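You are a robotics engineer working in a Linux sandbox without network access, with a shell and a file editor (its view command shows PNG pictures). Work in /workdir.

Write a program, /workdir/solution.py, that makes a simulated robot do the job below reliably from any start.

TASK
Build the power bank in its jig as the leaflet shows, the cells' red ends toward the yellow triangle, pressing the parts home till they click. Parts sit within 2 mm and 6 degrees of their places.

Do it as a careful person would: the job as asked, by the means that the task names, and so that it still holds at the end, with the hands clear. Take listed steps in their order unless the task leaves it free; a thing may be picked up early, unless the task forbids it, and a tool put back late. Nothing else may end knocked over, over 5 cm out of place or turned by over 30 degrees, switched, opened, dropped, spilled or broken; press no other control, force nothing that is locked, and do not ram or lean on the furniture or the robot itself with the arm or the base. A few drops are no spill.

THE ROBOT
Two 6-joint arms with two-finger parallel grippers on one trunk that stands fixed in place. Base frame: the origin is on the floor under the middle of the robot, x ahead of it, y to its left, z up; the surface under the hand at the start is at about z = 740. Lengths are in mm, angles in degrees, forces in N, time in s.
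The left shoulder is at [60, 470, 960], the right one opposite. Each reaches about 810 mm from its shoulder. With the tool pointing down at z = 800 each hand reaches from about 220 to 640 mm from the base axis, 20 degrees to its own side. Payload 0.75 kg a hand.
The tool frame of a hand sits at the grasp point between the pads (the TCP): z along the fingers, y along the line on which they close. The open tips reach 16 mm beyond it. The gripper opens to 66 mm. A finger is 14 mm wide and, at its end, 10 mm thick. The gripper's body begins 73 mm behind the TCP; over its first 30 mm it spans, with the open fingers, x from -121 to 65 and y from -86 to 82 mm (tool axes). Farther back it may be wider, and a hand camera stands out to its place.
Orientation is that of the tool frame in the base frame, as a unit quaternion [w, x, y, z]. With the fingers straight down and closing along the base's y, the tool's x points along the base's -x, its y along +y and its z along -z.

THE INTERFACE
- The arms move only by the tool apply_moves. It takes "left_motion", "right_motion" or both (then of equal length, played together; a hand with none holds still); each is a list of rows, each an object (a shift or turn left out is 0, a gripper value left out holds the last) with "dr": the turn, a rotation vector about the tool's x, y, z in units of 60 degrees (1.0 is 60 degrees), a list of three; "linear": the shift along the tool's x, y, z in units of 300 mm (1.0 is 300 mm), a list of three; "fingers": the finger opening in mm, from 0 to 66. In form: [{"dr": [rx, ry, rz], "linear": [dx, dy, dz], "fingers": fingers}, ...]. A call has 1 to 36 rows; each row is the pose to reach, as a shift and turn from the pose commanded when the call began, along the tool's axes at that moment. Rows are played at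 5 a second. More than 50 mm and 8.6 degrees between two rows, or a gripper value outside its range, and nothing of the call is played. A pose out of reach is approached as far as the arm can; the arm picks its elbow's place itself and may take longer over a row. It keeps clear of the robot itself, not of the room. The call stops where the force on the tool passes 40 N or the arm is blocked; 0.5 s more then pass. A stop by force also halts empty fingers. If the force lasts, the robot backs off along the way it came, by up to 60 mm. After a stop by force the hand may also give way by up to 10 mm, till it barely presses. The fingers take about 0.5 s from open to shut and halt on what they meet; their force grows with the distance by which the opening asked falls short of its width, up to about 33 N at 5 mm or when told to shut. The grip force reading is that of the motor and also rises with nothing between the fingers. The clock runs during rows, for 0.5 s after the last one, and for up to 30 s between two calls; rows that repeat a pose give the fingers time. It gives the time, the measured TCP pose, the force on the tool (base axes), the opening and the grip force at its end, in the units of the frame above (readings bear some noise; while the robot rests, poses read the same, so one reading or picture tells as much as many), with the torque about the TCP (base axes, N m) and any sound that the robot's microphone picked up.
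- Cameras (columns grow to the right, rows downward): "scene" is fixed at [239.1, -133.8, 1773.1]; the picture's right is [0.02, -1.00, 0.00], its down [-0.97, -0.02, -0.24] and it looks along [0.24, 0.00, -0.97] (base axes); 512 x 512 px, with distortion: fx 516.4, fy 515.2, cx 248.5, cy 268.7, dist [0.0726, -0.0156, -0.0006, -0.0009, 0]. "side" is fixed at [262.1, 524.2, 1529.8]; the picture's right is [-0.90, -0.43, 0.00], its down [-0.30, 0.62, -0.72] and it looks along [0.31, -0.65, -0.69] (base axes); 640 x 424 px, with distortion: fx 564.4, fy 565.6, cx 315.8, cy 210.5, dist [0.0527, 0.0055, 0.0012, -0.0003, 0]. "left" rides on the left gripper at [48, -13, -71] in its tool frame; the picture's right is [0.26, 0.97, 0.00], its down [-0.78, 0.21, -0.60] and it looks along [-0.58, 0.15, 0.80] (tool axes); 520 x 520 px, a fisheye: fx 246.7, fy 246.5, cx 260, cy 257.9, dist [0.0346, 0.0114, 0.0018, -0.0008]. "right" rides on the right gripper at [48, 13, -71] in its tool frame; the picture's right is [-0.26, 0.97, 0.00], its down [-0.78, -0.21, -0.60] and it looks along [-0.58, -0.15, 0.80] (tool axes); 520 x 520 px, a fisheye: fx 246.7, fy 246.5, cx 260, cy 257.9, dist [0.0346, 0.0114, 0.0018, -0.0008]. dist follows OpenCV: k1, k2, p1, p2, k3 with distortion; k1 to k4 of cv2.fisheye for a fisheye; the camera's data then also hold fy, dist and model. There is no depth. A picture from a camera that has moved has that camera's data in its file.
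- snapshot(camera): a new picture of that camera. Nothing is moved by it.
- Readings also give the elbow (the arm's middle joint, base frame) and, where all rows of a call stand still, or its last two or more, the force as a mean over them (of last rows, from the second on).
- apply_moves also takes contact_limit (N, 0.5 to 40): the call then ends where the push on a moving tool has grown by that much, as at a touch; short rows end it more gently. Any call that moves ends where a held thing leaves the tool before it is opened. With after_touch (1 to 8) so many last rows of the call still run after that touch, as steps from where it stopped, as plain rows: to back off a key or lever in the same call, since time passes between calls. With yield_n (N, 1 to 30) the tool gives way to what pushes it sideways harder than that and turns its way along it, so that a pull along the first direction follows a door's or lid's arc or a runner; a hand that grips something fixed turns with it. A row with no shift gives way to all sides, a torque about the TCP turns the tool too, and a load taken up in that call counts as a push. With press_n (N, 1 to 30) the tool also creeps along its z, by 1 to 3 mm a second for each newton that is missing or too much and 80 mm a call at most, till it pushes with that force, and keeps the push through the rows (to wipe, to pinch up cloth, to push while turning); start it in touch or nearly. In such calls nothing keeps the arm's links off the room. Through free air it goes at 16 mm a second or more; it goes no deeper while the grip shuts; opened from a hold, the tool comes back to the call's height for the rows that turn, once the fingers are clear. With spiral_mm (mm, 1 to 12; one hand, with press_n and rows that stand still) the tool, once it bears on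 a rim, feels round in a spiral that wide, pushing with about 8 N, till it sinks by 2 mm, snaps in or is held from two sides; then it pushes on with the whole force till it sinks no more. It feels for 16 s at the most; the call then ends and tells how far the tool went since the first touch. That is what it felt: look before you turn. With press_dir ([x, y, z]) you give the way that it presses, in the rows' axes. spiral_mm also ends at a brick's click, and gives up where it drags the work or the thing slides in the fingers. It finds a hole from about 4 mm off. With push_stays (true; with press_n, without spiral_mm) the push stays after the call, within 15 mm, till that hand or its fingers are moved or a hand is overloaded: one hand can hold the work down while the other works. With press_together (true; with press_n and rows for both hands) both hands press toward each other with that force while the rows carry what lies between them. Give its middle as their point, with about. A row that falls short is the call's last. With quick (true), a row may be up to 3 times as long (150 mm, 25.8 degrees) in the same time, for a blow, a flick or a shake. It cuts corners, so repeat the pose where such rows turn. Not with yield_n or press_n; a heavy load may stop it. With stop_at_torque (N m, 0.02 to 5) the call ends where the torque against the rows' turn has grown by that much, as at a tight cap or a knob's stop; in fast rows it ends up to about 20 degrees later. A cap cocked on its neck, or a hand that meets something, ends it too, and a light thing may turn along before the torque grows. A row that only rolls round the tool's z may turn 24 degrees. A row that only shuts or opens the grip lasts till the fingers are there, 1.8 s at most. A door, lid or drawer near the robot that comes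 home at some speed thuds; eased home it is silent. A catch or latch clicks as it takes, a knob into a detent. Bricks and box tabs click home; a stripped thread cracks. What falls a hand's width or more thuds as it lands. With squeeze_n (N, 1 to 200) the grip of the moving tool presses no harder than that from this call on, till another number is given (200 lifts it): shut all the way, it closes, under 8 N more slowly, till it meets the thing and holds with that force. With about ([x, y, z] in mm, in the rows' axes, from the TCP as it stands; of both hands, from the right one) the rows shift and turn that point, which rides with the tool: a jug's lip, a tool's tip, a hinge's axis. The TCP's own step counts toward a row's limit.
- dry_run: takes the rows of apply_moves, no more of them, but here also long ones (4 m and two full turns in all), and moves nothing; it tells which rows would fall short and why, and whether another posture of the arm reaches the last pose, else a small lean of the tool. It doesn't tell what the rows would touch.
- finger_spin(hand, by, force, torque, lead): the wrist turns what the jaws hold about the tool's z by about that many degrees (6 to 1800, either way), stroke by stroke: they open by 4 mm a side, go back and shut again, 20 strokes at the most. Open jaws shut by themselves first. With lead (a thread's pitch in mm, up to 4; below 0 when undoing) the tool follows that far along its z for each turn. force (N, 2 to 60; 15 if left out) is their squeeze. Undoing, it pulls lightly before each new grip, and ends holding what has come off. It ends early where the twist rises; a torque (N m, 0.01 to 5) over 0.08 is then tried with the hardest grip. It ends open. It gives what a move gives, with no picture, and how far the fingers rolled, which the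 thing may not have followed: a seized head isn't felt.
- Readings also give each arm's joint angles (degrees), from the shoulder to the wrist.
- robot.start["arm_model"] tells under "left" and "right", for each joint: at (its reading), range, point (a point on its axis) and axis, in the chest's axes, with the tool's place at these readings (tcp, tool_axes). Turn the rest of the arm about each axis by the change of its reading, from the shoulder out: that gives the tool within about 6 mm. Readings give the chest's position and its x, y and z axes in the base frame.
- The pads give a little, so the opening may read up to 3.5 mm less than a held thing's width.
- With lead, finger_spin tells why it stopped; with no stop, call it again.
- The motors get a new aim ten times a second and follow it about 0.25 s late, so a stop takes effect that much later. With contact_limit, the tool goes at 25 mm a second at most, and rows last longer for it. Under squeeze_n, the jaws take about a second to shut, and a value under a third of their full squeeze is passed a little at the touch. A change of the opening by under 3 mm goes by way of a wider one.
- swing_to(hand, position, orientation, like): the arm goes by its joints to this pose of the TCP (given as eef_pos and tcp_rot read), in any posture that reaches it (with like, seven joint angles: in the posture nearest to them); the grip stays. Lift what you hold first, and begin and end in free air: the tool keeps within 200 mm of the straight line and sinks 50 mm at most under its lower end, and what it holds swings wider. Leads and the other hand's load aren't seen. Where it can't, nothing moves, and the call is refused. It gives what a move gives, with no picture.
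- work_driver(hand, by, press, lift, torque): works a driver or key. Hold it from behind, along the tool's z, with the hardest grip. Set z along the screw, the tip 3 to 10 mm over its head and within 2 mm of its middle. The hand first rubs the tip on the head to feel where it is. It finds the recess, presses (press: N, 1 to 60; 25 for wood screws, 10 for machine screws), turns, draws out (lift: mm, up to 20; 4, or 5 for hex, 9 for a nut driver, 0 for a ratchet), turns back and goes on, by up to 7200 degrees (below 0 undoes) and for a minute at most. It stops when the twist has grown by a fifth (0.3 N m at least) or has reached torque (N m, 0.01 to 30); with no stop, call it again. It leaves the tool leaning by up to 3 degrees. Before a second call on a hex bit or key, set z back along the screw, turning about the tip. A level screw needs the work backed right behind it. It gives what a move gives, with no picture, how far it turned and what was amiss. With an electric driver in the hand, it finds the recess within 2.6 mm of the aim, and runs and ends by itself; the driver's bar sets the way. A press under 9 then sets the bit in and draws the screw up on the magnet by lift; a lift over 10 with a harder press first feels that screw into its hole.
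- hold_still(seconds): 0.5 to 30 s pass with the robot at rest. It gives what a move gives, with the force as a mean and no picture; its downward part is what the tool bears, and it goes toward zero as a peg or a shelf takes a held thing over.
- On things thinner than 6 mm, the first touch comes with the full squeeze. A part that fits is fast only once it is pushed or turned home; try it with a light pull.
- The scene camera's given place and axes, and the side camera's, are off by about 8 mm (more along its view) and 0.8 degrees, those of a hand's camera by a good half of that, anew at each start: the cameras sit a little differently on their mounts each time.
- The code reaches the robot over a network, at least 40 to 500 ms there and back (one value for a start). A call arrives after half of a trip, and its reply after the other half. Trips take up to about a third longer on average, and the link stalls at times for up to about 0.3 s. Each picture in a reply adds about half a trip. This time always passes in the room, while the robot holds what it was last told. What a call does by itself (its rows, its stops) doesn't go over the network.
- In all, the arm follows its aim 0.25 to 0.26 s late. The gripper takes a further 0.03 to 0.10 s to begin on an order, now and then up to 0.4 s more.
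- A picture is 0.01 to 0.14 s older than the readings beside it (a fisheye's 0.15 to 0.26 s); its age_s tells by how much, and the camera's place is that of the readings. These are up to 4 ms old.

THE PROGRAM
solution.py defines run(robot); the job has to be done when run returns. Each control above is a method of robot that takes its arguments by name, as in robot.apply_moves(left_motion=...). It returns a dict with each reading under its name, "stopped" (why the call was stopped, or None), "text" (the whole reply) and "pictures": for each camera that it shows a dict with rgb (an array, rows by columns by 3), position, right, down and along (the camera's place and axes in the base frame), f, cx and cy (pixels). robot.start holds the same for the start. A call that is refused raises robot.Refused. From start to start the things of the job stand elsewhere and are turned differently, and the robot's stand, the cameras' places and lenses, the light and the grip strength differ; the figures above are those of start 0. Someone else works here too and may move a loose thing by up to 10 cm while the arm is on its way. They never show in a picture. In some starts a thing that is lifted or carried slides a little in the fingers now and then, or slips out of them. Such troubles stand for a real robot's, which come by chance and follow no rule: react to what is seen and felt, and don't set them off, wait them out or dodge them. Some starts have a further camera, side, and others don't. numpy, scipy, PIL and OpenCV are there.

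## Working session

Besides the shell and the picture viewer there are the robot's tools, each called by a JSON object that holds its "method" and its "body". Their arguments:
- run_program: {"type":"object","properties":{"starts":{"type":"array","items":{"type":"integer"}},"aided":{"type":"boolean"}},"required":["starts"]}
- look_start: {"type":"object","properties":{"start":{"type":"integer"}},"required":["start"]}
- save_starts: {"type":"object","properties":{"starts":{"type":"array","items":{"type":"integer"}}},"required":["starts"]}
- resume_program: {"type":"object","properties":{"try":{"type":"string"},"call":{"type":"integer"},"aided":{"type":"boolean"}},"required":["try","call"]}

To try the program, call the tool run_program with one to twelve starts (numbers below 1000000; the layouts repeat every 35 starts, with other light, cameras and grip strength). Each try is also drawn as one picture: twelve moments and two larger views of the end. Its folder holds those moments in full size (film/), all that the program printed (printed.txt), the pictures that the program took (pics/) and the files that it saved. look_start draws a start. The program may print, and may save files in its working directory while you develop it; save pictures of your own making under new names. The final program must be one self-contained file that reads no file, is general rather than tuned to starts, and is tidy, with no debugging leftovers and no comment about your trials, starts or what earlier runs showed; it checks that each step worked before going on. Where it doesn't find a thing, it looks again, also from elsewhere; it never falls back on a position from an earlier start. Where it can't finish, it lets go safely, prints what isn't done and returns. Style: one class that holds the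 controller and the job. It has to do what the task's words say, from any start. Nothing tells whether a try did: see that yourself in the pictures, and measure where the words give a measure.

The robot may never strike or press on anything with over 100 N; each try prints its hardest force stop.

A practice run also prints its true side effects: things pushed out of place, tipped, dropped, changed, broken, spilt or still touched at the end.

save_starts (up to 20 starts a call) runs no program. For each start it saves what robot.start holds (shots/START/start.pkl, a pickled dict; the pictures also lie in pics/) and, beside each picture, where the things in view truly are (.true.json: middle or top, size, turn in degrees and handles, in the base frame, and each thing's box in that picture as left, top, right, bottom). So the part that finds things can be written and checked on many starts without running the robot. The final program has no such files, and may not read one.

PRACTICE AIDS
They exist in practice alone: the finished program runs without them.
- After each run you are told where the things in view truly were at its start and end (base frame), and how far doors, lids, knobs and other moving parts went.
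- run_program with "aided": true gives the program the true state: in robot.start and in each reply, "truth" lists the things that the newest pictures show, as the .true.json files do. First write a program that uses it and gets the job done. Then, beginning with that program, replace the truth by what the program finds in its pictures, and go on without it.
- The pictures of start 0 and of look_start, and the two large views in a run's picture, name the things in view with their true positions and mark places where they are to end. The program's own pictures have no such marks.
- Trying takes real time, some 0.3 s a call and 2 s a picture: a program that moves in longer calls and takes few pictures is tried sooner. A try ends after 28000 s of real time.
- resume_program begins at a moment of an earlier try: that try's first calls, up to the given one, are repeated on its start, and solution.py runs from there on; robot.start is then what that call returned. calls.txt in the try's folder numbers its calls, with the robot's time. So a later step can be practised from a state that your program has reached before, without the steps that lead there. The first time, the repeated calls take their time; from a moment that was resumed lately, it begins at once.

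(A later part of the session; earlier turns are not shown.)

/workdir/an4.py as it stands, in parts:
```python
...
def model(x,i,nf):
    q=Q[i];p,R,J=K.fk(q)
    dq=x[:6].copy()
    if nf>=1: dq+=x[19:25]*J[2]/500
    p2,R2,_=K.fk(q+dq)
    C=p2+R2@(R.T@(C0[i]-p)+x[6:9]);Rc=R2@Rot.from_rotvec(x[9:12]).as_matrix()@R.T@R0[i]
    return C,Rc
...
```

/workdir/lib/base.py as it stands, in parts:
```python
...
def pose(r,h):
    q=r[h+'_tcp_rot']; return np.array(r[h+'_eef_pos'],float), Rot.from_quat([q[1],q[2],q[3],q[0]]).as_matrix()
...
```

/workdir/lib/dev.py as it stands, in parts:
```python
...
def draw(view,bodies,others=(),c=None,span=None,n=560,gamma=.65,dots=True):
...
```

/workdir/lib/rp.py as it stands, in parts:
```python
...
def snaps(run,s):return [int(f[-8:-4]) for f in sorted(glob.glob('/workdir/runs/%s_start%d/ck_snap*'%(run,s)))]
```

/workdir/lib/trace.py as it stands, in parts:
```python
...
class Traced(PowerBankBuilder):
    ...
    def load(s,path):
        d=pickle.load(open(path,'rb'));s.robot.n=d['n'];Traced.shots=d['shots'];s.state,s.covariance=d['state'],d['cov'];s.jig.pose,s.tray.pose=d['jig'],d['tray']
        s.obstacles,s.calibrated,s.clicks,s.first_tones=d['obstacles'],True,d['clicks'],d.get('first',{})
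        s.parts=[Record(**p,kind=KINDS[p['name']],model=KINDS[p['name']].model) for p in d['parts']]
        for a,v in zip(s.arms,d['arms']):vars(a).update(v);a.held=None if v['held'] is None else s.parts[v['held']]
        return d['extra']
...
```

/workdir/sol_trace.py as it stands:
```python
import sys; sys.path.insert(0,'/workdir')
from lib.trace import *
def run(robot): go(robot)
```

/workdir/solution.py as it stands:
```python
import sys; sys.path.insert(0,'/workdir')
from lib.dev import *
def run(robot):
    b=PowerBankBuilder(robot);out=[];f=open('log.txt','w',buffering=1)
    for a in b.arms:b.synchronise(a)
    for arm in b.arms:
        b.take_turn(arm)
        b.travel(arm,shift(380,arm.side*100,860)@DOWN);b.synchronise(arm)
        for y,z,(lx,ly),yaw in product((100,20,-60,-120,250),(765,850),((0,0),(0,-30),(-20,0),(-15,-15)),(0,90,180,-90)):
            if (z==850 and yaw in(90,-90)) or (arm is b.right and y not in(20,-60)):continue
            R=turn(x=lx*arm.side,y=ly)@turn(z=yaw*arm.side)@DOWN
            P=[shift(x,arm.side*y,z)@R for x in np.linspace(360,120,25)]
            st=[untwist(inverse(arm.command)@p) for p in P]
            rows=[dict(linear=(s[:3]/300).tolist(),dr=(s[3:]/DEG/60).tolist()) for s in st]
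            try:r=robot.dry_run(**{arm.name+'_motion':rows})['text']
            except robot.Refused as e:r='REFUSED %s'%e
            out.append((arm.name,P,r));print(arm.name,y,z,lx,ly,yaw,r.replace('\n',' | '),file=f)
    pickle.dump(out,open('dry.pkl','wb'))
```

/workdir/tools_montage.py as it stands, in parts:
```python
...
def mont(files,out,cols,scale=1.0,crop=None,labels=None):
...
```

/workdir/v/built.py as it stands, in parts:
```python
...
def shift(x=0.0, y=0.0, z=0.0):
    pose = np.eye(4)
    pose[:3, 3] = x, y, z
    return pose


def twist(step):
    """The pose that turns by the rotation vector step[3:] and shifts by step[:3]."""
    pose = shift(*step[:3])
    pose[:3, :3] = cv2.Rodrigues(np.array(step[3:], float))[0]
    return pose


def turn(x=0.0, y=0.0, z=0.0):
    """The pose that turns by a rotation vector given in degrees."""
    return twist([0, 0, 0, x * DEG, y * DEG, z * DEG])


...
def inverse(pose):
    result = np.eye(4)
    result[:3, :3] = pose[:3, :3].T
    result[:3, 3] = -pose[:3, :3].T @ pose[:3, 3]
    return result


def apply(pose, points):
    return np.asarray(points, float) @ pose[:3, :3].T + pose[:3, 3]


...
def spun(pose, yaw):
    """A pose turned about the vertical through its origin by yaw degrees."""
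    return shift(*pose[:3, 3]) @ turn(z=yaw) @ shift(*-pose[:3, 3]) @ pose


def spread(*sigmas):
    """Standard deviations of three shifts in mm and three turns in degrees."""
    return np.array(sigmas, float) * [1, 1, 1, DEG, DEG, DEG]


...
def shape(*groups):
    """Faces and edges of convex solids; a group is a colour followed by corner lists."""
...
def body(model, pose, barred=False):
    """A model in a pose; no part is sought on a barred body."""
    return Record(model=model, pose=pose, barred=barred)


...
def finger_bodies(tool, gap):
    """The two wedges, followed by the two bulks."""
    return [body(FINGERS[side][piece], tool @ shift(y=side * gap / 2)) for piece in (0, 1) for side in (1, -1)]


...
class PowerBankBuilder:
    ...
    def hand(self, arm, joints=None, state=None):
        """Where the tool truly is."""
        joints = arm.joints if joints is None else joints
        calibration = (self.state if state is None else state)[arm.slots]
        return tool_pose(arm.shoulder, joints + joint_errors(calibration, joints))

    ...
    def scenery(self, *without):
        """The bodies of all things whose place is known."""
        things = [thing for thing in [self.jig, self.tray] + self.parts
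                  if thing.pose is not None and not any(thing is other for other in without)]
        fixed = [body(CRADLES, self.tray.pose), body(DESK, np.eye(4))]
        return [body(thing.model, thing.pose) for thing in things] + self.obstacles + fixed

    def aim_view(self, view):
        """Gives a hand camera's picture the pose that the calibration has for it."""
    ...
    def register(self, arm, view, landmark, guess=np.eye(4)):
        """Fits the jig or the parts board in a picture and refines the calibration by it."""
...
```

{"method": "run_program", "body": {"starts": [1,3], "aided": true}}

```text
start 1: the program ran to its end; ended at 74 s after 178 calls; force stops 0; side effects: none; picture: runs/024_start1/film.png
truly, at the start (base frame, mm): lower shell middle [372.0, -59.0, 760.0], turned -90.0 degrees; upper shell middle [372.0, -139.0, 759.0], turned -90.0 degrees; lithium cell middle [379.0, -214.0, 754.0], turned 33.0 degrees; lithium cell middle [341.0, -350.0, 749.0], turned 77.0 degrees; lithium cell middle [626.0, -343.0, 749.0], turned -126.0 degrees; lithium cell middle [628.0, -85.0, 749.0], turned -52.0 degrees; charge board middle [524.0, -60.0, 755.0], turned -90.0 degrees; charge indicator middle [524.0, -118.0, 758.0], turned -90.0 degrees; power button middle [561.0, -13.0, 747.0], turned 172.0 degrees; indicator window middle [523.0, -208.0, 755.0], turned -90.0 degrees; port panel middle [441.0, -358.0, 749.0], turned -92.0 degrees; torch panel middle [569.0, -293.0, 754.0], turned 7.0 degrees; power bank jig middle [415.0, 50.0, 753.0], turned -90.0 degrees; replacement screen middle [355.0, -433.0, 754.0], turned -90.0 degrees; pressure plate middle [515.0, -433.0, 757.0], turned -90.0 degrees; purple phone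 middle [355.0, -525.0, 757.0], turned -90.0 degrees
truly, at the end (base frame, mm): lower shell middle [372.0, -59.0, 760.0], turned -90.0 degrees; upper shell middle [372.0, -139.0, 759.0], turned -90.0 degrees; lithium cell middle [379.0, -214.0, 754.0], turned 33.0 degrees; lithium cell middle [341.0, -350.0, 749.0], turned 77.0 degrees; lithium cell middle [626.0, -343.0, 749.0], turned -126.0 degrees; lithium cell middle [628.0, -85.0, 749.0], turned -52.0 degrees; charge board middle [524.0, -60.0, 755.0], turned -90.0 degrees; charge indicator middle [524.0, -118.0, 758.0], turned -90.0 degrees; power button middle [561.0, -13.0, 747.0], turned 172.0 degrees; indicator window middle [523.0, -208.0, 755.0], turned -90.0 degrees; port panel middle [441.0, -358.0, 749.0], turned -92.0 degrees; torch panel middle [569.0, -293.0, 754.0], turned 7.0 degrees; power bank parts board middle [423.0, -167.0, 751.0], turned -90.0 degrees; power bank jig middle [415.0, 50.0, 753.0], turned -90.0 degrees; folded blue t-shirt middle [455.0, 646.0, 769.0], turned -89.0 degrees; folded blue t-shirt middle [461.0, 638.0, 749.0], turned -91.0 degrees

start 3: the program ran to its end; ended at 57 s after 179 calls; force stops 0; side effects: none; picture: runs/024_start3/film.png
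truly, at the start (base frame, mm): lower shell middle [328.0, -7.0, 760.0], turned -90.0 degrees; upper shell middle [328.0, -87.0, 759.0], turned -90.0 degrees; lithium cell middle [427.0, -185.0, 754.0], turned 159.0 degrees; lithium cell middle [323.0, -169.0, 754.0], turned -67.0 degrees; lithium cell middle [417.0, -311.0, 749.0], turned 38.0 degrees; lithium cell middle [556.0, -3.0, 752.0], turned -60.0 degrees; charge board middle [480.0, -7.0, 755.0], turned -90.0 degrees; charge indicator middle [480.0, -65.0, 758.0], turned -90.0 degrees; power button middle [366.0, -297.0, 747.0], turned -50.0 degrees; indicator window middle [480.0, -155.0, 755.0], turned -90.0 degrees; port panel middle [621.0, -206.0, 749.0], turned 65.0 degrees; torch panel middle [612.0, -315.0, 749.0], turned -172.0 degrees; power bank jig middle [365.0, 100.0, 753.0], turned -90.0 degrees; pressure plate middle [465.0, -383.0, 757.0], turned -90.0 degrees; power bank parts board middle [380.0, -115.0, 751.0], turned -90.0 degrees; replacement screen middle [305.0, -383.0, 754.0], turned -90.0 degrees
truly, at the end (base frame, mm): lower shell middle [328.0, -7.0, 760.0], turned -90.0 degrees; upper shell middle [328.0, -87.0, 759.0], turned -90.0 degrees; lithium cell middle [427.0, -185.0, 754.0], turned 159.0 degrees; lithium cell middle [323.0, -169.0, 754.0], turned -67.0 degrees; lithium cell middle [417.0, -311.0, 749.0], turned 38.0 degrees; lithium cell middle [556.0, -3.0, 752.0], turned -60.0 degrees; charge board middle [480.0, -7.0, 755.0], turned -90.0 degrees; charge indicator middle [480.0, -65.0, 758.0], turned -90.0 degrees; power button middle [366.0, -297.0, 747.0], turned -50.0 degrees; indicator window middle [480.0, -155.0, 755.0], turned -90.0 degrees; port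 panel middle [621.0, -206.0, 749.0], turned 65.0 degrees; torch panel middle [612.0, -315.0, 749.0], turned -172.0 degrees; power bank parts board middle [380.0, -115.0, 751.0], turned -90.0 degrees; folded blue t-shirt middle [405.0, 696.0, 769.0], turned -89.0 degrees; folded blue t-shirt middle [411.0, 688.0, 749.0], turned -91.0 degrees; power bank jig middle [365.0, 100.0, 753.0], turned -90.0 degrees
```

```bash
cd /workdir; wc runs/024*/log.txt; head -3 runs/024_start3/log.txt | cut -c1-900
```

```text
  168  9239 41819 runs/024_start1/log.txt
  168  9011 41059 runs/024_start3/log.txt
  336 18250 82878 total
left 100 765 0 0 0 left hand would fall short: row 15, 16, 17, 18, 19, 20, 21, 22, 23, 24, 25 (row 15: the arm would meet the robot's body; short by 5.0 mm and 0.0 degrees; no clear posture reaches the last pose from here)
left 100 765 0 0 90 left hand would fall short: row 12, 13, 14, 15, 16, 17, 18, 19, 20, 21, 22, 23, 24, 25 (row 12: the arm would meet the robot's body; short by 5.0 mm and 0.0 degrees; no clear posture reaches the last pose from here)
left 100 765 0 0 180 left hand would fall short: row 17, 18, 19, 20, 21, 22, 23, 24, 25 (row 17: the arm would meet the robot's body; short by 5.0 mm and 0.0 degrees; no clear posture reaches the last pose from here)
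```

```bash
cd /workdir; cat > t7.py <<'EOF'
import re,pickle
from lib.dev import *
R={}
for s in(1,3):
    for l in open('runs/024_start%d/log.txt'%s):
        w=l.split();k=(w[0],)+tuple(map(int,w[1:6]));m=re.search(r'\(row (\d+): (.*?); short by ([\d.]+)',l)
        R.setdefault(k,[]).append(None if not m else (360-10*(int(m[1])-1)+float(m[3]),m[2]))
print({v[1] for r in R.values() for v in r if v})
last=None
for k,v in R.items():
    if k[:5]!=last:print('\n',k[:5],end=' ');last=k[:5]
    print('| %4d:'%k[5],*['  - ' if x is None else '%3.0f%s'%(x[0],'b' if 'body' in x[1] else 'r') for x in v],end=' ')
EOF
./py t7.py
```

```text
{'joint 2 at its end (1 is at the shoulder)', 'joint 6 at its end (1 is at the shoulder)', 'the arm is stretched', "the arm can't take that pose from this posture", "the arm would meet the robot's body", 'joint 2, 6 at its end (1 is at the shoulder)'}

 ('left', 100, 765, 0, 0) |    0: 224b 225b |   90: 255b 255b |  180: 395r 205b |  -90: 248b 248b 
 ('left', 100, 765, 0, -30) |    0: 276b 276b |   90: 372r 372r |  180: 406r 405r |  -90: 304b 304b 
 ('left', 100, 765, -20, 0) |    0: 232b 232b |   90: 257b 257b |  180: 215b 215b |  -90: 254b 254b 
 ('left', 100, 765, -15, -15) |    0: 263b 263b |   90: 286b 286b |  180: 385r 385r |  -90: 283b 283b 
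 ('left', 100, 850, 0, 0) |    0: 184b 184b |  180: 372r 185b 
 ('left', 100, 850, 0, -30) |    0: 177b 177b |  180: 375r 374r 
 ('left', 100, 850, -20, 0) |    0: 187b 187b |  180: 187b 187b 
 ('left', 100, 850, -15, -15) |    0: 182b 182b |  180: 369r 368r 
 ('left', 20, 765, 0, 0) |    0: 225b 225b |   90: 255b 255b |  180: 406r 205b |  -90: 248b 248b 
 ('left', 20, 765, 0, -30) |    0: 276b 276b |   90: 368r 368r |  180: 416r 416r |  -90: 304b 304b 
 ('left', 20, 765, -20, 0) |    0: 232b 232b |   90: 257b 257b |  180: 215b 215b |  -90: 254b 254b 
 ('left', 20, 765, -15, -15) |    0: 263b 263b |   90: 286b 286b |  180: 397r 397r |  -90: 283b 283b 
 ('left', 20, 850, 0, 0) |    0: 185b 185b |  180: 388r 185b 
 ('left', 20, 850, 0, -30) |    0: 177b 177b |  180: 394r 394r 
 ('left', 20, 850, -20, 0) |    0: 187b 187b |  180: 186b 186b 
 ('left', 20, 850, -15, -15) |    0: 182b 182b |  180: 384r 384r 
 ('left', -60, 765, 0, 0) |    0: 372r 372r |   90: 371r 371r |  180: 427r 370r |  -90: 371r 371r 
 ('left', -60, 765, 0, -30) |    0: 276b 276b |   90: 348r 348r |  180: 439r 439r |  -90: 304b 304b 
 ('left', -60, 765, -20, 0) |    0: 233b 233b |   90: 257b 257b |  180: 215b 215b |  -90: 254b 254b 
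 ('left', -60, 765, -15, -15) |    0: 262b 264b |   90: 286b 286b |  180: 419r 419r |  -90: 283b 283b 
 ('left', -60, 850, 0, 0) |    0: 371r 371r |  180: 416r 371r 
 ('left', -60, 850, 0, -30) |    0: 177b 177b |  180: 424r 424r 
 ('left', -60, 850, -20, 0) |    0: 186b 186b |  180: 186b 186b 
 ('left', -60, 850, -15, -15) |    0: 182b 182b |  180: 410r 411r 
 ('left', -120, 765, 0, 0) |    0: 438r 437r |   90: 438r 436r |  180: 447r 438r |  -90: 438r 436r 
 ('left', -120, 765, 0, -30) |    0: 392r 392r |   90: 385r 384r |  180: 460r 460r |  -90: 411r 411r 
 ('left', -120, 765, -20, 0) |    0: 233b 233b |   90: 365r 365r |  180: 363r 363r |  -90: 364r 364r 
 ('left', -120, 765, -15, -15) |    0: 261b 261b |   90: 286b 286b |  180: 439r 439r |  -90: 283b 283b 
 ('left', -120, 850, 0, 0) |    0: 436r 435r |  180: 439r 435r 
 ('left', -120, 850, 0, -30) |    0: 382r 382r |  180: 448r 448r 
 ('left', -120, 850, -20, 0) |    0: 185b 185b |  180: 187b 186b 
 ('left', -120, 850, -15, -15) |    0: 182b 182b |  180: 432r 433r 
 ('left', 250, 765, 0, 0) |    0: 230b 230b |   90: 255b 255b |  180: 405r 205b |  -90: 248b 248b 
 ('left', 250, 765, 0, -30) |    0: 276b 276b |   90: 391r 391r |  180: 430r 429r |  -90: 304b 304b 
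 ('left', 250, 765, -20, 0) |    0: 233b 233b |   90: 257b 257b |  180: 371r 371r |  -90: 254b 254b 
 ('left', 250, 765, -15, -15) |    0: 295r 295r |   90: 289r 289r |  180: 324b 324b |  -90: 289b 289b 
 ('left', 250, 850, 0, 0) |    0: 185b 185b |  180: 397r 187b 
 ('left', 250, 850, 0, -30) |    0: 177b 177b |  180: 412r 411r 
 ('left', 250, 850, -20, 0) |    0: 186b 186b |  180: 187b 187b 
 ('left', 250, 850, -15, -15) |    0: 182b 182b |  180: 379r 379r 
 ('right', 20, 765, 0, 0) |    0: 225b 226b |   90: 255b 255b |  180: 404r 405r |  -90: 248b 248b 
 ('right', 20, 765, 0, -30) |    0: 276b 276b |   90: 368r 368r |  180: 415r 416r |  -90: 304b 304b 
 ('right', 20, 765, -20, 0) |    0: 232b 232b |   90: 257b 257b |  180: 389r 215b |  -90: 254b 254b 
 ('right', 20, 765, -15, -15) |    0: 263b 263b |   90: 286b 286b |  180: 397r 397r |  -90: 283b 283b 
 ('right', 20, 850, 0, 0) |    0: 185b 185b |  180: 388r 388r 
 ('right', 20, 850, 0, -30) |    0: 177b 177b |  180: 393r 394r 
 ('right', 20, 850, -20, 0) |    0: 187b 187b |  180: 380r 187b 
 ('right', 20, 850, -15, -15) |    0: 182b 182b |  180: 384r 385r 
 ('right', -60, 765, 0, 0) |    0: 372r 372r |   90: 372r 372r |  180: 426r 426r |  -90: 372r 372r 
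 ('right', -60, 765, 0, -30) |    0: 276b 276b |   90: 347r 347r |  180: 439r 440r |  -90: 304b 304b 
 ('right', -60, 765, -20, 0) |    0: 233b 233b |   90: 257b 257b |  180: 411r 215b |  -90: 254b 254b 
 ('right', -60, 765, -15, -15) |    0: 262b 262b |   90: 286b 286b |  180: 418r 419r |  -90: 283b 283b 
 ('right', -60, 850, 0, 0) |    0: 371r 372r |  180: 415r 416r 
 ('right', -60, 850, 0, -30) |    0: 177b 177b |  180: 424r 425r 
 ('right', -60, 850, -20, 0) |    0: 186b 186b |  180: 406r 186b 
 ('right', -60, 850, -15, -15) |    0: 182b 182b |  180: 410r 410r 
```

```bash
cd /workdir; cp sol_trace.py solution.py; ./lg 023 0 0 900 | grep -E 'plan|RECOVER|DONE|snap|pop|SLID|release|settle False' | sed -E 's/ \[[-0-9. ]+\] \(/ (/; s/ seat \([^)]*\)//' | cut -c1-140 | head -62
```

```text
 167 542 plan lower shell left w47.8 g4.0 take 0.4 lean 8 gap 63.8 leave 0.9 lean 8 rise 0.0 SEAT 0.4s
 189 608 release (416.0 44.4 766.7 h-1.1) gap 47.4 [-1.5 2.4 6.1]
 193 614 DONE lower shell TRUE(415 50 767 h0)
 193 614 plan cell right w18 g0.0 take 0.9 lean 11 gap 34 leave 4.0 lean 11 rise 5.7 SEAT 1.1s
 216 682 release (394.6 58.1 778.4 h-1.1 up0.99) gap 17.3 [-3.1 -6.4 3.7]
 [231] snap
 232 725 DONE cell TRUE(391 62 771 h-1 t32)
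 232 725 plan cell right w18 g0.0 take 0.0 lean 1 gap 34 leave 0.0 lean 0 rise 0.0 (array([292., -10., 749.]), 180, 'up1.0') 1.1s
 247 763 release (292.1 -8.4 748.6 h179.8) gap 17.4 [2.8 5.4 3.2]
 251 769 plan cell left w18 g0.0 take 1.0 lean 0 gap 34 leave 2.1 lean 0 rise 5.2 SEAT 0.3s
 271 828 release (461.9 55.3 777.6 h-0.8) gap 17.5 [-4.4 5.2 6.1]
 [283] snap
 284 859 DONE cell TRUE(460 62 771 h1 t21)
 284 859 plan cell right w18 g0.0 take 0.0 lean 2 gap 34 leave 4.5 lean 8 rise 8.9 SEAT 0.9s
 299 896 held 0.50 169 gap 17.5 [-1.33 -0.57 2.73 0.1 -5.54 -0.42] SLID (395.0 36.3 786.8 h-1.2 up0.99) TRUE(392 41 792 h-1 t10) #49
 299 896 plan cell right w18 g0.0 take - leave 7.1 lean 19 rise 5.3 SEAT 1.3s
 309 926 settle False 6 [-0.57 -0.39 -1.8]
 310 929 release (393.5 36.8 778.1 h-1.0 up0.96) gap 17.5 [-9.9 -13.3 3.2]
 [324] snap
 325 966 DONE cell TRUE(391 38 771 h1 t53)
 325 966 plan cell right w18 g0.0 take 0.5 lean 8 gap 34 leave 8.0 lean 18 rise 9.4 SEAT 1.2s
 343 1013 release (462.1 34.0 780.4 h-1.3 up0.96) gap 17.1 [-21.4 -27.5 2.4]
 [359] snap
 360 1060 DONE cell TRUE(460 39 771 h1 t43)
 360 1060 plan charge board right w40 g0.0 take 1.7 lean 16 gap 56 leave 6.1 lean 16 rise 6.5 SEAT 0.3s
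 382 1121 release (347.3 46.5 775.4 h-1.0) gap 39.6 [-10.9 -26.5 3.]
 [393] snap
 394 1155 DONE charge board TRUE(345 50 771 h0)
 394 1155 plan indicator right w12 g0.0 take 0.5 lean 8 gap 28 leave 3.2 lean 8 rise 6.0 SEAT 0.1s
 414 1204 release (346.8 53.7 778.9 h-1.4) gap 11.4 [7.9 14.8 -3.1]
 [423] snap
 424 1228 DONE indicator TRUE(345 57 775 h-2)
 424 1228 plan button right w9 g0.0 take 3.7 lean 23 gap 25 leave 7.6 lean 23 rise 0.0 SEAT 1.6s
 438 1264 held 0.59 26 gap 7.8 [0.89 -0.09 0.2 0.32 -7.89 -0.37] SLID (347.3 34.9 799.7 h59.3 up0.99) TRUE(345 38 802 h-2 t1) #77
 438 1264 plan button right w9 g0.0 take - leave 3.3 lean 15 rise 0.0 SEAT 0.2s
 445 1283 release (347.4 36.4 778.4 h-30.9) gap 7.8 [3.4 6.7 4.7]
 [453] snap
 456 1311 DONE button TRUE(346 38 778 h-89)
 456 1311 plan torch panel right w6 g0.0 take 0.0 lean 0 gap 22 leave 0.0 lean 0 rise 0.0 (array([292., -10., 749.]), 90, 'up1.0') 0.7s
 471 1352 release (293.6 -8.3 751.0 h90.0) gap 5.0 [-3.3 -9.7 5.]
 475 1357 plan torch panel left w6 g0.0 take 1.8 lean 16 gap 22 leave 5.5 lean 16 rise 4.9 SEAT 0.2s
 490 1395 settle False 8 [1.42 -1.97 12.64]
 492 1399 RECOVER the fingers missed the torch panel
 499 1415 plan torch panel left w6 g0.0 take 1.8 lean 16 gap 22 leave 5.5 lean 16 rise 5.0 SEAT 0.2s
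 513 1443 settle False 8 [2.4 -2.43 14.83]
 515 1447 RECOVER the fingers missed the torch panel
 526 1475 plan torch panel left w6 g0.0 take 1.8 lean 16 gap 22 leave 5.5 lean 16 rise 5.0 SEAT 0.1s
 541 1505 settle False 9 [1.82 -2.96 14.87]
 543 1509 RECOVER the fingers missed the torch panel
 550 1525 plan torch panel left w6 g0.0 take 1.8 lean 16 gap 22 leave 5.5 lean 16 rise 5.0 SEAT 0.1s
 564 1552 settle False 8 [3.37 0.17 15.16]
 566 1556 RECOVER the fingers missed the torch panel
 577 1582 plan torch panel left w6 g0.0 take 1.9 lean 16 gap 22 leave 5.5 lean 16 rise 5.0 SEAT 0.1s
 592 1614 settle False 9 [4.24 -4.39 18.25]
 594 1618 RECOVER the fingers missed the torch panel
 601 1634 plan torch panel left w6 g0.0 take 1.9 lean 16 gap 22 leave 5.5 lean 16 rise 5.0 SEAT 0.1s
 615 1661 settle False 8 [0.72 0.34 10.49]
 617 1664 RECOVER the fingers missed the torch panel
 628 1692 plan torch panel left w6 g0.0 take 1.8 lean 16 gap 22 leave 5.5 lean 16 rise 5.0 SEAT 0.1s
 642 1721 settle False 8 [1.82 1.6 13.41]
 644 1725 RECOVER the fingers missed the torch panel
 651 1741 plan torch panel left w6 g0.0 take 1.8 lean 16 gap 22 leave 5.5 lean 16 rise 5.0 SEAT 0.1s
```

```bash
cd /workdir; cat > mk1.py <<'EOF'
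# builds a data set of fits from traced runs
from lib.rp import *
import re
out=[]
for run,s in (('023',0),('023',1),('023',3)):
    seen=set();S=snaps(run,s)
    for l in open('runs/%s_start%d/log.txt'%(run,s)):
        w=l.split()
        if len(w)>2 and w[2]=='STEP':step=int(w[3])
        if len(w)<3 or w[2] not in('held','refit'):continue
        n=int(w[0])
        if (s==1 and n>460) or (s==0 and n>520) or n not in S:continue
        b,arm,v=ck(run,s,n);p=b.parts[step]
        for L in(b.jig,b.tray):b.register(arm,v,L)
        if w[2]=='refit':
            m=re.search(r'\(([-\d. ]+) h([-\d.]+) up([-\d.]+)\) TRUE\(([-\d. ]+) h([-\d.]+) t([-\d.]+)',l)
            if float(m[3])<.98:continue
            h=float(m[2])
            if 'torch' in p.name:h+=180*round((float(m[5])-h)/180)
            p.pose=shift(*map(float,m[1].split()))@turn(z=h)
        b.aim_view(v);v.arm=None;v.tones=None
        out.append(Record(tag='%d:%d'%(s,n),kind=w[2],name=p.name,pose=p.pose,view=v,jig=b.jig.pose,tray=b.tray.pose,handle=b.hand(arm)@shift(*p.grip.touch) if w[2]=='held' else shift(*p.pose[:3,3]),
            parts=[(q.name,q.pose) for q in b.parts if q is not p and q.pose is not None],tool=b.hand(arm),gap=arm.gap));v.fingers=None;v.novelty=None
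        v.rgb=cv2.imencode('.png',v.rgb)[1]
pickle.dump(out,open('scratch/fits.pkl','wb'));print(len(out))
EOF
timeout 550 ./py mk1.py
cat > ev1.py <<'EOF'
from lib.exp import *
import collections
DATA=pickle.load(open('/workdir/scratch/fits.pkl','rb'))
def setup(d):
    v=Record(**vars(d.view));v.rgb=cv2.imdecode(v.rgb,1);v.tones=D.tones_of(v.rgb) if hasattr(D,'tones_of') else v.rgb.astype(np.float32)@OPPONENT.T;v.fingers=finger_bodies(d.tool,d.gap)
    o=[body(JIG,d.jig),body(TRAY,d.tray)]+[body(KINDS[n].model,p) for n,p in d.parts]+[body(CRADLES,d.tray),body(DESK,np.eye(4))]
    return v,[body(KINDS[d.name].model,d.pose)],o
def evaluate(neg=True,only=None):
    R=collections.defaultdict(list);rng=np.random.default_rng(0)
    for d in DATA:
        if only and d.name not in only:continue
        v,g,o=setup(d)
        f=D.fit([v],g,o,d.handle,spread(2,1,1.5,1,3,1.5),0,(7,4,3,2));d.f=f.score;d.step=f.step;w=0
        if neg and d.kind=='refit':
            a=rng.uniform(0,6.28);e=np.linalg.norm(g[0].model.high)*1.2+8;p=shift(e*np.cos(a),e*np.sin(a))@spun(d.pose,rng.uniform(30,150))
            w=D.fit([v],[body(g[0].model,p)],o,shift(*p[:3,3]),spread(4,4,1,2,2,5),6,(8,5,3,2)).score
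        R[d.name,d.kind].append((f.score,w))
    for k in sorted(R):
        r=np.array(R[k]);print('%-13s %-5s n%2d min %.2f q25 %.2f med %.2f'%(*k,len(r),r[:,0].min(),np.quantile(r[:,0],.25),np.median(r[:,0])),'| neg max %.2f med %.2f'%(r[:,1].max(),np.median(r[:,1])) if r[:,1].max() else '')
if __name__=='__main__':
    evaluate()
    print([(d.tag,round(d.f,2),six(twist(d.step)).round(1).tolist()) for d in DATA if d.f<.35][:14])
EOF
timeout 500 ./py ev1.py
```

```text
252
button        held  n 7 min 0.55 q25 0.68 med 0.74 
button        refit n 6 min 0.63 q25 0.78 med 0.96 | neg max 0.65 med 0.07
cell          held  n60 min 0.00 q25 0.52 med 0.59 
cell          refit n67 min 0.50 q25 0.65 med 0.74 | neg max 0.22 med 0.07
charge board  held  n 6 min 0.46 q25 0.62 med 0.70 
charge board  refit n 8 min 0.41 q25 0.46 med 0.55 | neg max 0.20 med 0.10
indicator     held  n 8 min 0.73 q25 0.79 med 0.83 
indicator     refit n 9 min 0.83 q25 0.87 med 0.91 | neg max 0.32 med 0.10
lower shell   held  n 9 min 0.62 q25 0.66 med 0.71 
lower shell   refit n 9 min 0.67 q25 0.73 med 0.79 | neg max 0.14 med 0.08
port panel    held  n 5 min 0.75 q25 0.77 med 0.85 
port panel    refit n 6 min 0.63 q25 0.77 med 0.81 | neg max 0.20 med 0.13
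torch panel   held  n14 min 0.34 q25 0.51 med 0.63 
torch panel   refit n21 min 0.27 q25 0.54 med 0.61 | neg max 0.42 med 0.12
upper shell   held  n 3 min 0.84 q25 0.86 med 0.88 
upper shell   refit n 3 min 0.94 q25 0.94 med 0.94 | neg max 0.13 med 0.07
window        held  n 5 min 0.51 q25 0.54 med 0.59 
window        refit n 6 min 0.79 q25 0.88 med 0.93 | neg max 0.23 med 0.09
[('3:377', np.float64(0.0), [0.0, 0.0, 0.0, 0.0, 0.0, 0.0]), ('3:541', np.float64(0.34), [-0.8, -0.3, -0.1, -0.8, 0.4, 0.3]), ('3:677', np.float64(0.27), [0.8, -0.5, -0.2, 0.2, 5.2, 0.2])]
```

```bash
cd /workdir; cat > ev2.py <<'EOF'
from ev1 import *
for d in DATA:
    if d.kind!='held' or d.name not in('lower shell','indicator','upper shell','port panel','cell'):continue
    if d.tag[0]!='1' and d.name=='cell':continue
    v,g,o=setup(d);f=D.fit([v],g,o,d.handle,spread(2,2,2,2,3,2),0,(7,4,3,2))
    fg=finger_bodies(d.tool,d.gap);v.fingers=[];r=[]
    for i in(0,1):
        h=D.fit([v],[fg[i]],[x for x in fg if x is not fg[i]]+[body(g[0].model,f.motion@g[0].pose)]+o+[body(BACKDROP,np.eye(4))],d.tool,spread(.01,2,.01,.01,.01,.01),0,(7,4,3,2));r+=['%.2f y%.2f'%(h.score,h.step[1])]
    # lateral offset of the part's touch point from the closing plane
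    P=inverse(d.handle)@f.motion@g[0].pose
    print(d.tag,d.name[:5],'LR'[int((inverse(d.tool)@v.pose)[1,3]>0)],'%.2f'%f.score,six(twist(f.step)).round(1),'mid y %.2f'%P[1,3],'fingers',*r)
EOF
timeout 500 ./py ev2.py | awk 'NR%2==1 || /lower/'
```

```text
0:181 lower L 0.70 [-0.   0.1 -0.2 -0.  -0.   0.1] mid y -0.04 fingers 0.85 y0.28 0.83 y0.08
0:183 lower L 0.71 [-0.  -0.   0.  -0.1  0.1 -0. ] mid y -0.04 fingers 0.92 y0.30 0.89 y0.07
0:185 lower L 0.75 [-0.  0.  0. -0.  0. -0.] mid y -0.02 fingers 0.91 y0.30 0.86 y0.07
0:407 indic R 0.83 [ 0.1  0.  -0.3 -0.1 -0.   0.2] mid y -0.03 fingers 0.63 y-0.52 0.63 y0.21
1:139 lower L 0.62 [-0.2  0.2 -0.   0.4  0.   0.1] mid y 0.10 fingers 0.79 y0.03 0.82 y0.26
1:141 lower L 0.64 [ 0.2 -0.  -0.2  0.1  0.1 -0. ] mid y 0.08 fingers 0.88 y0.06 0.82 y0.21
1:143 lower L 0.66 [-0.1  0.   0.2 -0.2 -0.1  0. ] mid y 0.09 fingers 0.87 y0.06 0.79 y0.20
1:201 cell R 0.71 [ 0.5  0.   0.4  1.3 -0.9 -0.1] mid y 0.01 fingers 0.82 y-0.02 0.73 y0.06
1:207 cell R 0.51 [ 2.8  0.4 -4.2  0.3  4.1  0.5] mid y 0.27 fingers 0.79 y-0.13 0.70 y0.05
1:240 cell R 0.57 [-0.5 -0.   0.5 -0.1 -1.3  0. ] mid y -0.13 fingers 0.51 y-0.30 0.76 y0.09
1:260 cell L 0.42 [ 0.  -0.1 -0.2  0.1  0.2  0.3] mid y 0.51 fingers 0.75 y0.24 0.51 y-0.18
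1:282 cell L 0.60 [ 0.2 -0.2  2.4 -0.4  2.2 -1. ] mid y -0.16 fingers 0.74 y0.24 0.59 y-0.19
1:286 cell L 0.56 [ 1.   0.1  0.8 -0.2  4.8 -1. ] mid y -0.27 fingers 0.73 y0.22 0.51 y-0.33
1:321 cell R 0.43 [ 0.3  0.3  1.   0.2 -0.   0.2] mid y 0.16 fingers 0.81 y-0.08 0.73 y0.10
1:371 cell R 0.44 [-0.1 -0.  -1.  -0.   0.5  0.2] mid y -0.10 fingers 0.84 y-0.12 0.73 y0.00
1:398 cell L 0.45 [ 0.7  0.4 -1.3  0.2  0.3 -0. ] mid y 0.39 fingers 0.81 y0.25 0.82 y-0.07
1:402 cell L 0.48 [-0.2  0.5  0.4 -0.1 -0.7  0.8] mid y 0.41 fingers 0.63 y0.28 0.62 y-0.16
3:134 lower L 0.79 [-0.2  0.  -0.2  0.1 -0.1  0.1] mid y 0.05 fingers 0.82 y0.08 0.86 y0.06
3:136 lower L 0.82 [-0.  -0.   0.  -0.1 -0.  -0. ] mid y 0.01 fingers 0.88 y0.06 0.88 y0.07
3:138 lower L 0.82 [-0. -0.  0.  0.  0. -0.] mid y 0.00 fingers 0.84 y0.05 0.88 y0.07
3:466 indic R 0.73 [-0.2  0.1 -1.3  0.1 -1.4  0. ] mid y 0.13 fingers 0.90 y-0.01 0.79 y0.46
3:489 indic L 0.88 [ 0.1  0.1 -0.6  0.2 -0.7  0.1] mid y 0.08 fingers 0.85 y-0.24 0.75 y0.25
3:494 indic L 0.86 [ 0.   0.  -0.  -0.   0.5 -0. ] mid y 0.06 fingers 0.71 y-0.26 0.68 y0.22
3:743 port  R 0.76 [-0.4 -0.2  0.4 -1.4  0.3 -0.5] mid y 0.49 fingers 0.85 y-0.26 0.64 y0.29
3:765 port  L 0.85 [-0.4  0.2  0.7  0.1  0.5 -0. ] mid y 0.39 fingers 0.89 y-0.07 0.79 y0.09
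3:798 upper L 0.94 [ 0.2 -0.   0.1  0.4  0.  -0.3] mid y -0.45 fingers 0.87 y-0.31 0.83 y0.33
3:802 upper L 0.88 [ 0.6 -0.  -0.5 -0.4 -0.  -0.1] mid y -0.41 fingers 0.88 y-0.32 0.76 y0.37
```

```bash
cd /workdir; cat > ev3.py <<'EOF'
from ev1 import *
ims=[];L=[]
for d in DATA:
    if d.tag in sys.argv[1:]:
        v,g,o=setup(d);f=D.fit([v],g,o,d.handle,spread(1.5,.5,1,.7,2,1),0,(7,4,3,2));p=f.motion@g[0].pose
        e=min([apply(p,(x,0,0)) for x in(29,-29)],key=lambda q:np.linalg.norm(q-v.pose[:3,3]))
        ims+=[draw(v,[body(g[0].model,p)],o,e,110,400,dots=k) for k in(False,True)];L+=[d.tag]*2
mont(ims,'v/b.png',4,labels=L)
EOF
./py ev3.py 3:179 3:184 1:257 3:314
```

```text
(no output)
```

View /workdir/v/b.png

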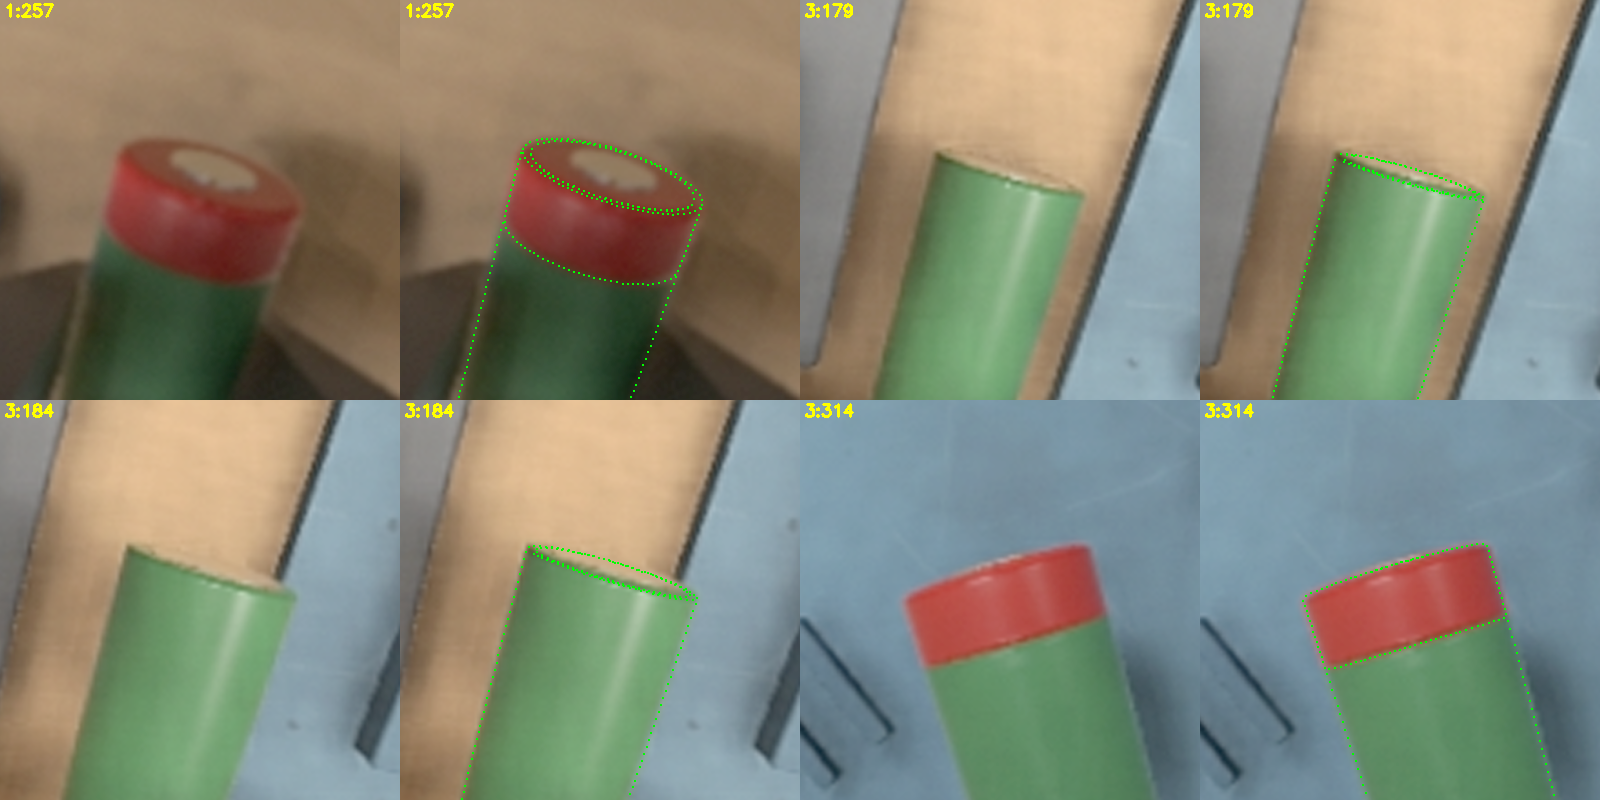

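```bash
cd /workdir; cat > ev4.py <<'EOF'
from ev1 import *
def cell(r,c,rm=8.2):return shape((GREEN, rod((r, -32.3), (r, 25), axis=0)), (RED, rod((r, 25), (r, 32.3), axis=0)),
             (c, rod((4.3, 32.3), (4.3, 32.35), axis=0), rod((rm, -32.3), (rm, -32.35), axis=0)))
for name,m in(('old',CELL),('wood9',cell(9,WOOD)),('wood8.8',cell(8.8,WOOD,8.4)),('wood8.7 full',cell(8.7,WOOD,8.7))):
    KINDS['cell'].model=m;Z=[];H=[]
    for d in DATA:
        if d.name!='cell':continue
        v,g,o=setup(d);f=D.fit([v],g,o,d.handle,spread(2,1,1.5,.1,.1 if d.kind=='refit' else 2,1.5),0,(7,4,3,2));z=(f.motion@d.pose)[2,3]
        if d.kind=='held':H.append(f.score)
        elif z<757:Z.append((z-(749 if z<751.5 else 754),f.score,int(d.tag[0])))
    Z=np.array(Z);print(name,'z %.2f +- %.2f'%(Z[:,0].mean(),Z[:,0].std()),[Z[Z[:,2]==k,0].mean().round(1) for k in(0,1,3)],'score',np.quantile(Z[:,1],[0,.25,.5]),'held',np.quantile(H,[.03,.25,.5]))
D.tones_of=lambda rgb:(230*np.sqrt(rgb.astype(np.float32)/170+.03))@OPPONENT.T
evaluate()
EOF
timeout 550 ./py ev4.py
```

```text
old z -1.02 +- 1.04 [np.float64(-1.3), np.float64(-0.7), np.float64(-1.1)] score [0.51 0.63 0.7 ] held [0.42 0.51 0.58]
wood9 z -0.75 +- 1.29 [np.float64(-1.1), np.float64(-0.6), np.float64(-0.7)] score [0.5  0.65 0.72] held [0.51 0.58 0.66]
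wood8.8 z -0.09 +- 0.90 [np.float64(-0.4), np.float64(-0.0), np.float64(0.1)] score [0.49 0.69 0.76] held [0.52 0.6  0.66]
wood8.7 full z 0.16 +- 0.86 [np.float64(0.0), np.float64(0.1), np.float64(0.4)] score [0.49 0.73 0.78] held [0.49 0.61 0.68]
button        held  n 7 min 0.49 q25 0.67 med 0.73 
button        refit n 6 min 0.66 q25 0.73 med 0.95 | neg max 0.45 med 0.02
cell          held  n60 min 0.02 q25 0.60 med 0.65 
cell          refit n67 min 0.50 q25 0.71 med 0.77 | neg max 0.29 med 0.06
charge board  held  n 6 min 0.45 q25 0.54 med 0.62 
charge board  refit n 8 min 0.32 q25 0.40 med 0.47 | neg max 0.19 med 0.08
indicator     held  n 8 min 0.77 q25 0.81 med 0.83 
indicator     refit n 9 min 0.83 q25 0.88 med 0.92 | neg max 0.32 med 0.09
lower shell   held  n 9 min 0.43 q25 0.49 med 0.52 
lower shell   refit n 9 min 0.48 q25 0.53 med 0.55 | neg max 0.15 med 0.06
port panel    held  n 5 min 0.74 q25 0.79 med 0.83 
port panel    refit n 6 min 0.47 q25 0.70 med 0.81 | neg max 0.20 med 0.12
torch panel   held  n14 min 0.32 q25 0.51 med 0.62 
torch panel   refit n21 min 0.29 q25 0.56 med 0.63 | neg max 0.42 med 0.12
upper shell   held  n 3 min 0.83 q25 0.85 med 0.88 
upper shell   refit n 3 min 0.90 q25 0.92 med 0.93 | neg max 0.10 med 0.06
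window        held  n 5 min 0.49 q25 0.53 med 0.56 
window        refit n 6 min 0.76 q25 0.83 med 0.90 | neg max 0.21 med 0.04
```

```bash
cd /workdir; ./lg 023 1 330 361 | cut -c1-110; grep -h push runs/023_start[01]/log.txt | awk '{print $4,$5,$6,$7,$8,$9}' | sed -n '1,8p;27,50p' | tr -d '[]' | cut -c1-30 | paste - - - -
```

```text
 330 990 release (395.3 46.5 779.8 h0.8 up0.99) seat (396.6 46.6 769.9 h0.8) gap 17.3 [-6.5 -10.6 2.2]
 334 996 refit cell 0.63 197 [-0.55 -0.09 0.17 -0.28 5.09 -0.26] (396.7 46.3 777.2 h0.8) TRUE(392 39 778 h-1 t
 334 996 locate cell at [397. 46.] 0.63 m68 (396.7 46.3 777.3 h0.8) TRUE(392 39 778 h-1 t14) #63 1.5s
 338 1013 settle True 3 [-0.22 0.29 0.15]
 340 1017 push right 4 [-0.06 -1.08 5.25] [11.5 17.3 7.]
 341 1019 push right 8 [-0.12 -1.89 5.03] [3.3 4. 9.7]
 342 1021 push right 12 [0.08 -2.42 5.] [1. 1.4 14.5]
 343 1023 push right 16 [0.26 -2.91 5.01] [2.1 1.7 18.2]
 344 1025 push right 20 [0.27 -3.32 5.01] [13. 19.5 23.9]
 345 1027 push right 24 [0.43 -4.24 5.1] [2.1 -1.8 23.6]
 [346] stopped in row 3 (right hand): the force on the tool passed its limit at 40 N (the readings are from af
 346 1028 RECOVER the right arm was stopped: stopped in row 3 (right hand): the force on the tool passed its l
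 351 1039 settle True 2 [0.54 -0.19 0.69]
 353 1043 push right 4 [-1.64 -2.34 5.08] [-10.9 -17.9 5.2]
 354 1045 push right 8 [-1.6 -2.22 4.9] [-6.1 -10.6 10.6]
 355 1047 push right 12 [-1.61 -2.38 4.85] [3.8 4.2 14.3]
 356 1049 push right 16 [-1.48 -2.82 4.8] [12.4 20.3 19.5]
 357 1051 push right 20 [-1.52 -3.61 5.03] [4.6 4. 21.8]
 358 1053 push right 24 [-1.47 -4.12 5.2] [5.1 5.6 23.4]
 [359] stopped in row 6 (right hand): the force on the tool passed its limit at 40 N (the readings are from af
 359 1055 RECOVER the right arm was stopped: stopped in row 6 (right hand): the force on the tool passed its l
 361 1057 DONE cell TRUE(392 38 771 h0 t65)
 361 1057 STEP 4 cell cpu 161 mem 226
 361 1057 plan cell right w18 g2.8 take 6.9 lean 32 gap 34 leave 7.1 lean 32 rise 0.0 (array([298., -2., 749.]
left 4 0.32 0.84 6.07 	left 8 -0.03 1.77 4.54 	left 12 -0.05 4.1 0.1 	left 4 0.93 1.64 5.94 -5.
left 8 0.83 2.15 5.04 	left 12  0.2 3.02 -0.06	right 4 -0.64 -0.5 5.56 -2.1	right 8 -0.5 -1.09 4.4 
right 20  0.27 -3.32 5.01	right 24  0.43 -4.24 5.1	right 4 -1.64 -2.34 5.08 -10.9	right 8 -1.6 -2.22 4.9 
right 12 -1.61 -2.38 4.85 	right 16 -1.48 -2.82 4.8 	right 20 -1.52 -3.61 5.03 	right 24 -1.47 -4.12 5.2 
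left 4 0.15 1.48 6.4 	left 8 0.5 2.16 5.32 	left 12  0.13 4.65 -0.	
```

```bash
cd /workdir; ./lg 023 3 845 900 | cut -c1-170; cat > t6.py <<'EOF'
from lib.rp import *
ims=[]
for n in (829,841,855,866):
    n=min(snaps('023',3),key=lambda k:abs(k-n));b,arm,v=ck('023',3,n);p=b.parts[11]
    ims.append(draw(v,[body(p.model,p.pose)],b.scenery(p),p.pose[:3,3],130,400,dots=False))
mont(ims,'v/b.png',4)
EOF
./py t6.py
```

```text
 848 2203 settle True 4 [0.28 -0.48 0.17]
 851 2207 held 0.60 55 gap 16.4 [0.14 0.05 0.56 -0.04 0.39 -0.28] (255.4 -46.7 764.1 h-0.3) TRUE(253 -45 766 h0 t1) #168
 853 2211 held 0.70 61 gap 16.4 [-0.12 0.11 0.29 -0.2 -0.17 -0.53] (296.6 105.9 803.9 h0.6) TRUE(295 107 806 h0 t2) #169
 855 2213 held 0.56 61 gap 16.4 [-0.23 0.14 0.02 -0.07 0.12 -0.43] (298.0 105.7 791.6 h0.9) TRUE(295 107 793 h0 t2) #170
 861 2234 settle False 6 [0.04 -0.31 0.26]
 862 2237 release (297.6 106.4 783.8 h0.1) seat (297.7 106.5 782.3 h0.2) gap 16.4 [0.3 -2.4 5.]
 866 2242 refit window 0.99 80 [0.36 -0.22 0.1 -1.23 0.34 -1.62] (297.9 106.4 782.9 h-1.4) TRUE(296 107 785 h-2) #171
 868 2248 settle True 1 [0.51 -0.54 -0.28]
 [869] snap
 870 2252 DONE window TRUE(295 107 784 h-2)
 870 2252 RECOVER None
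 874 2260 END cpu 268
```

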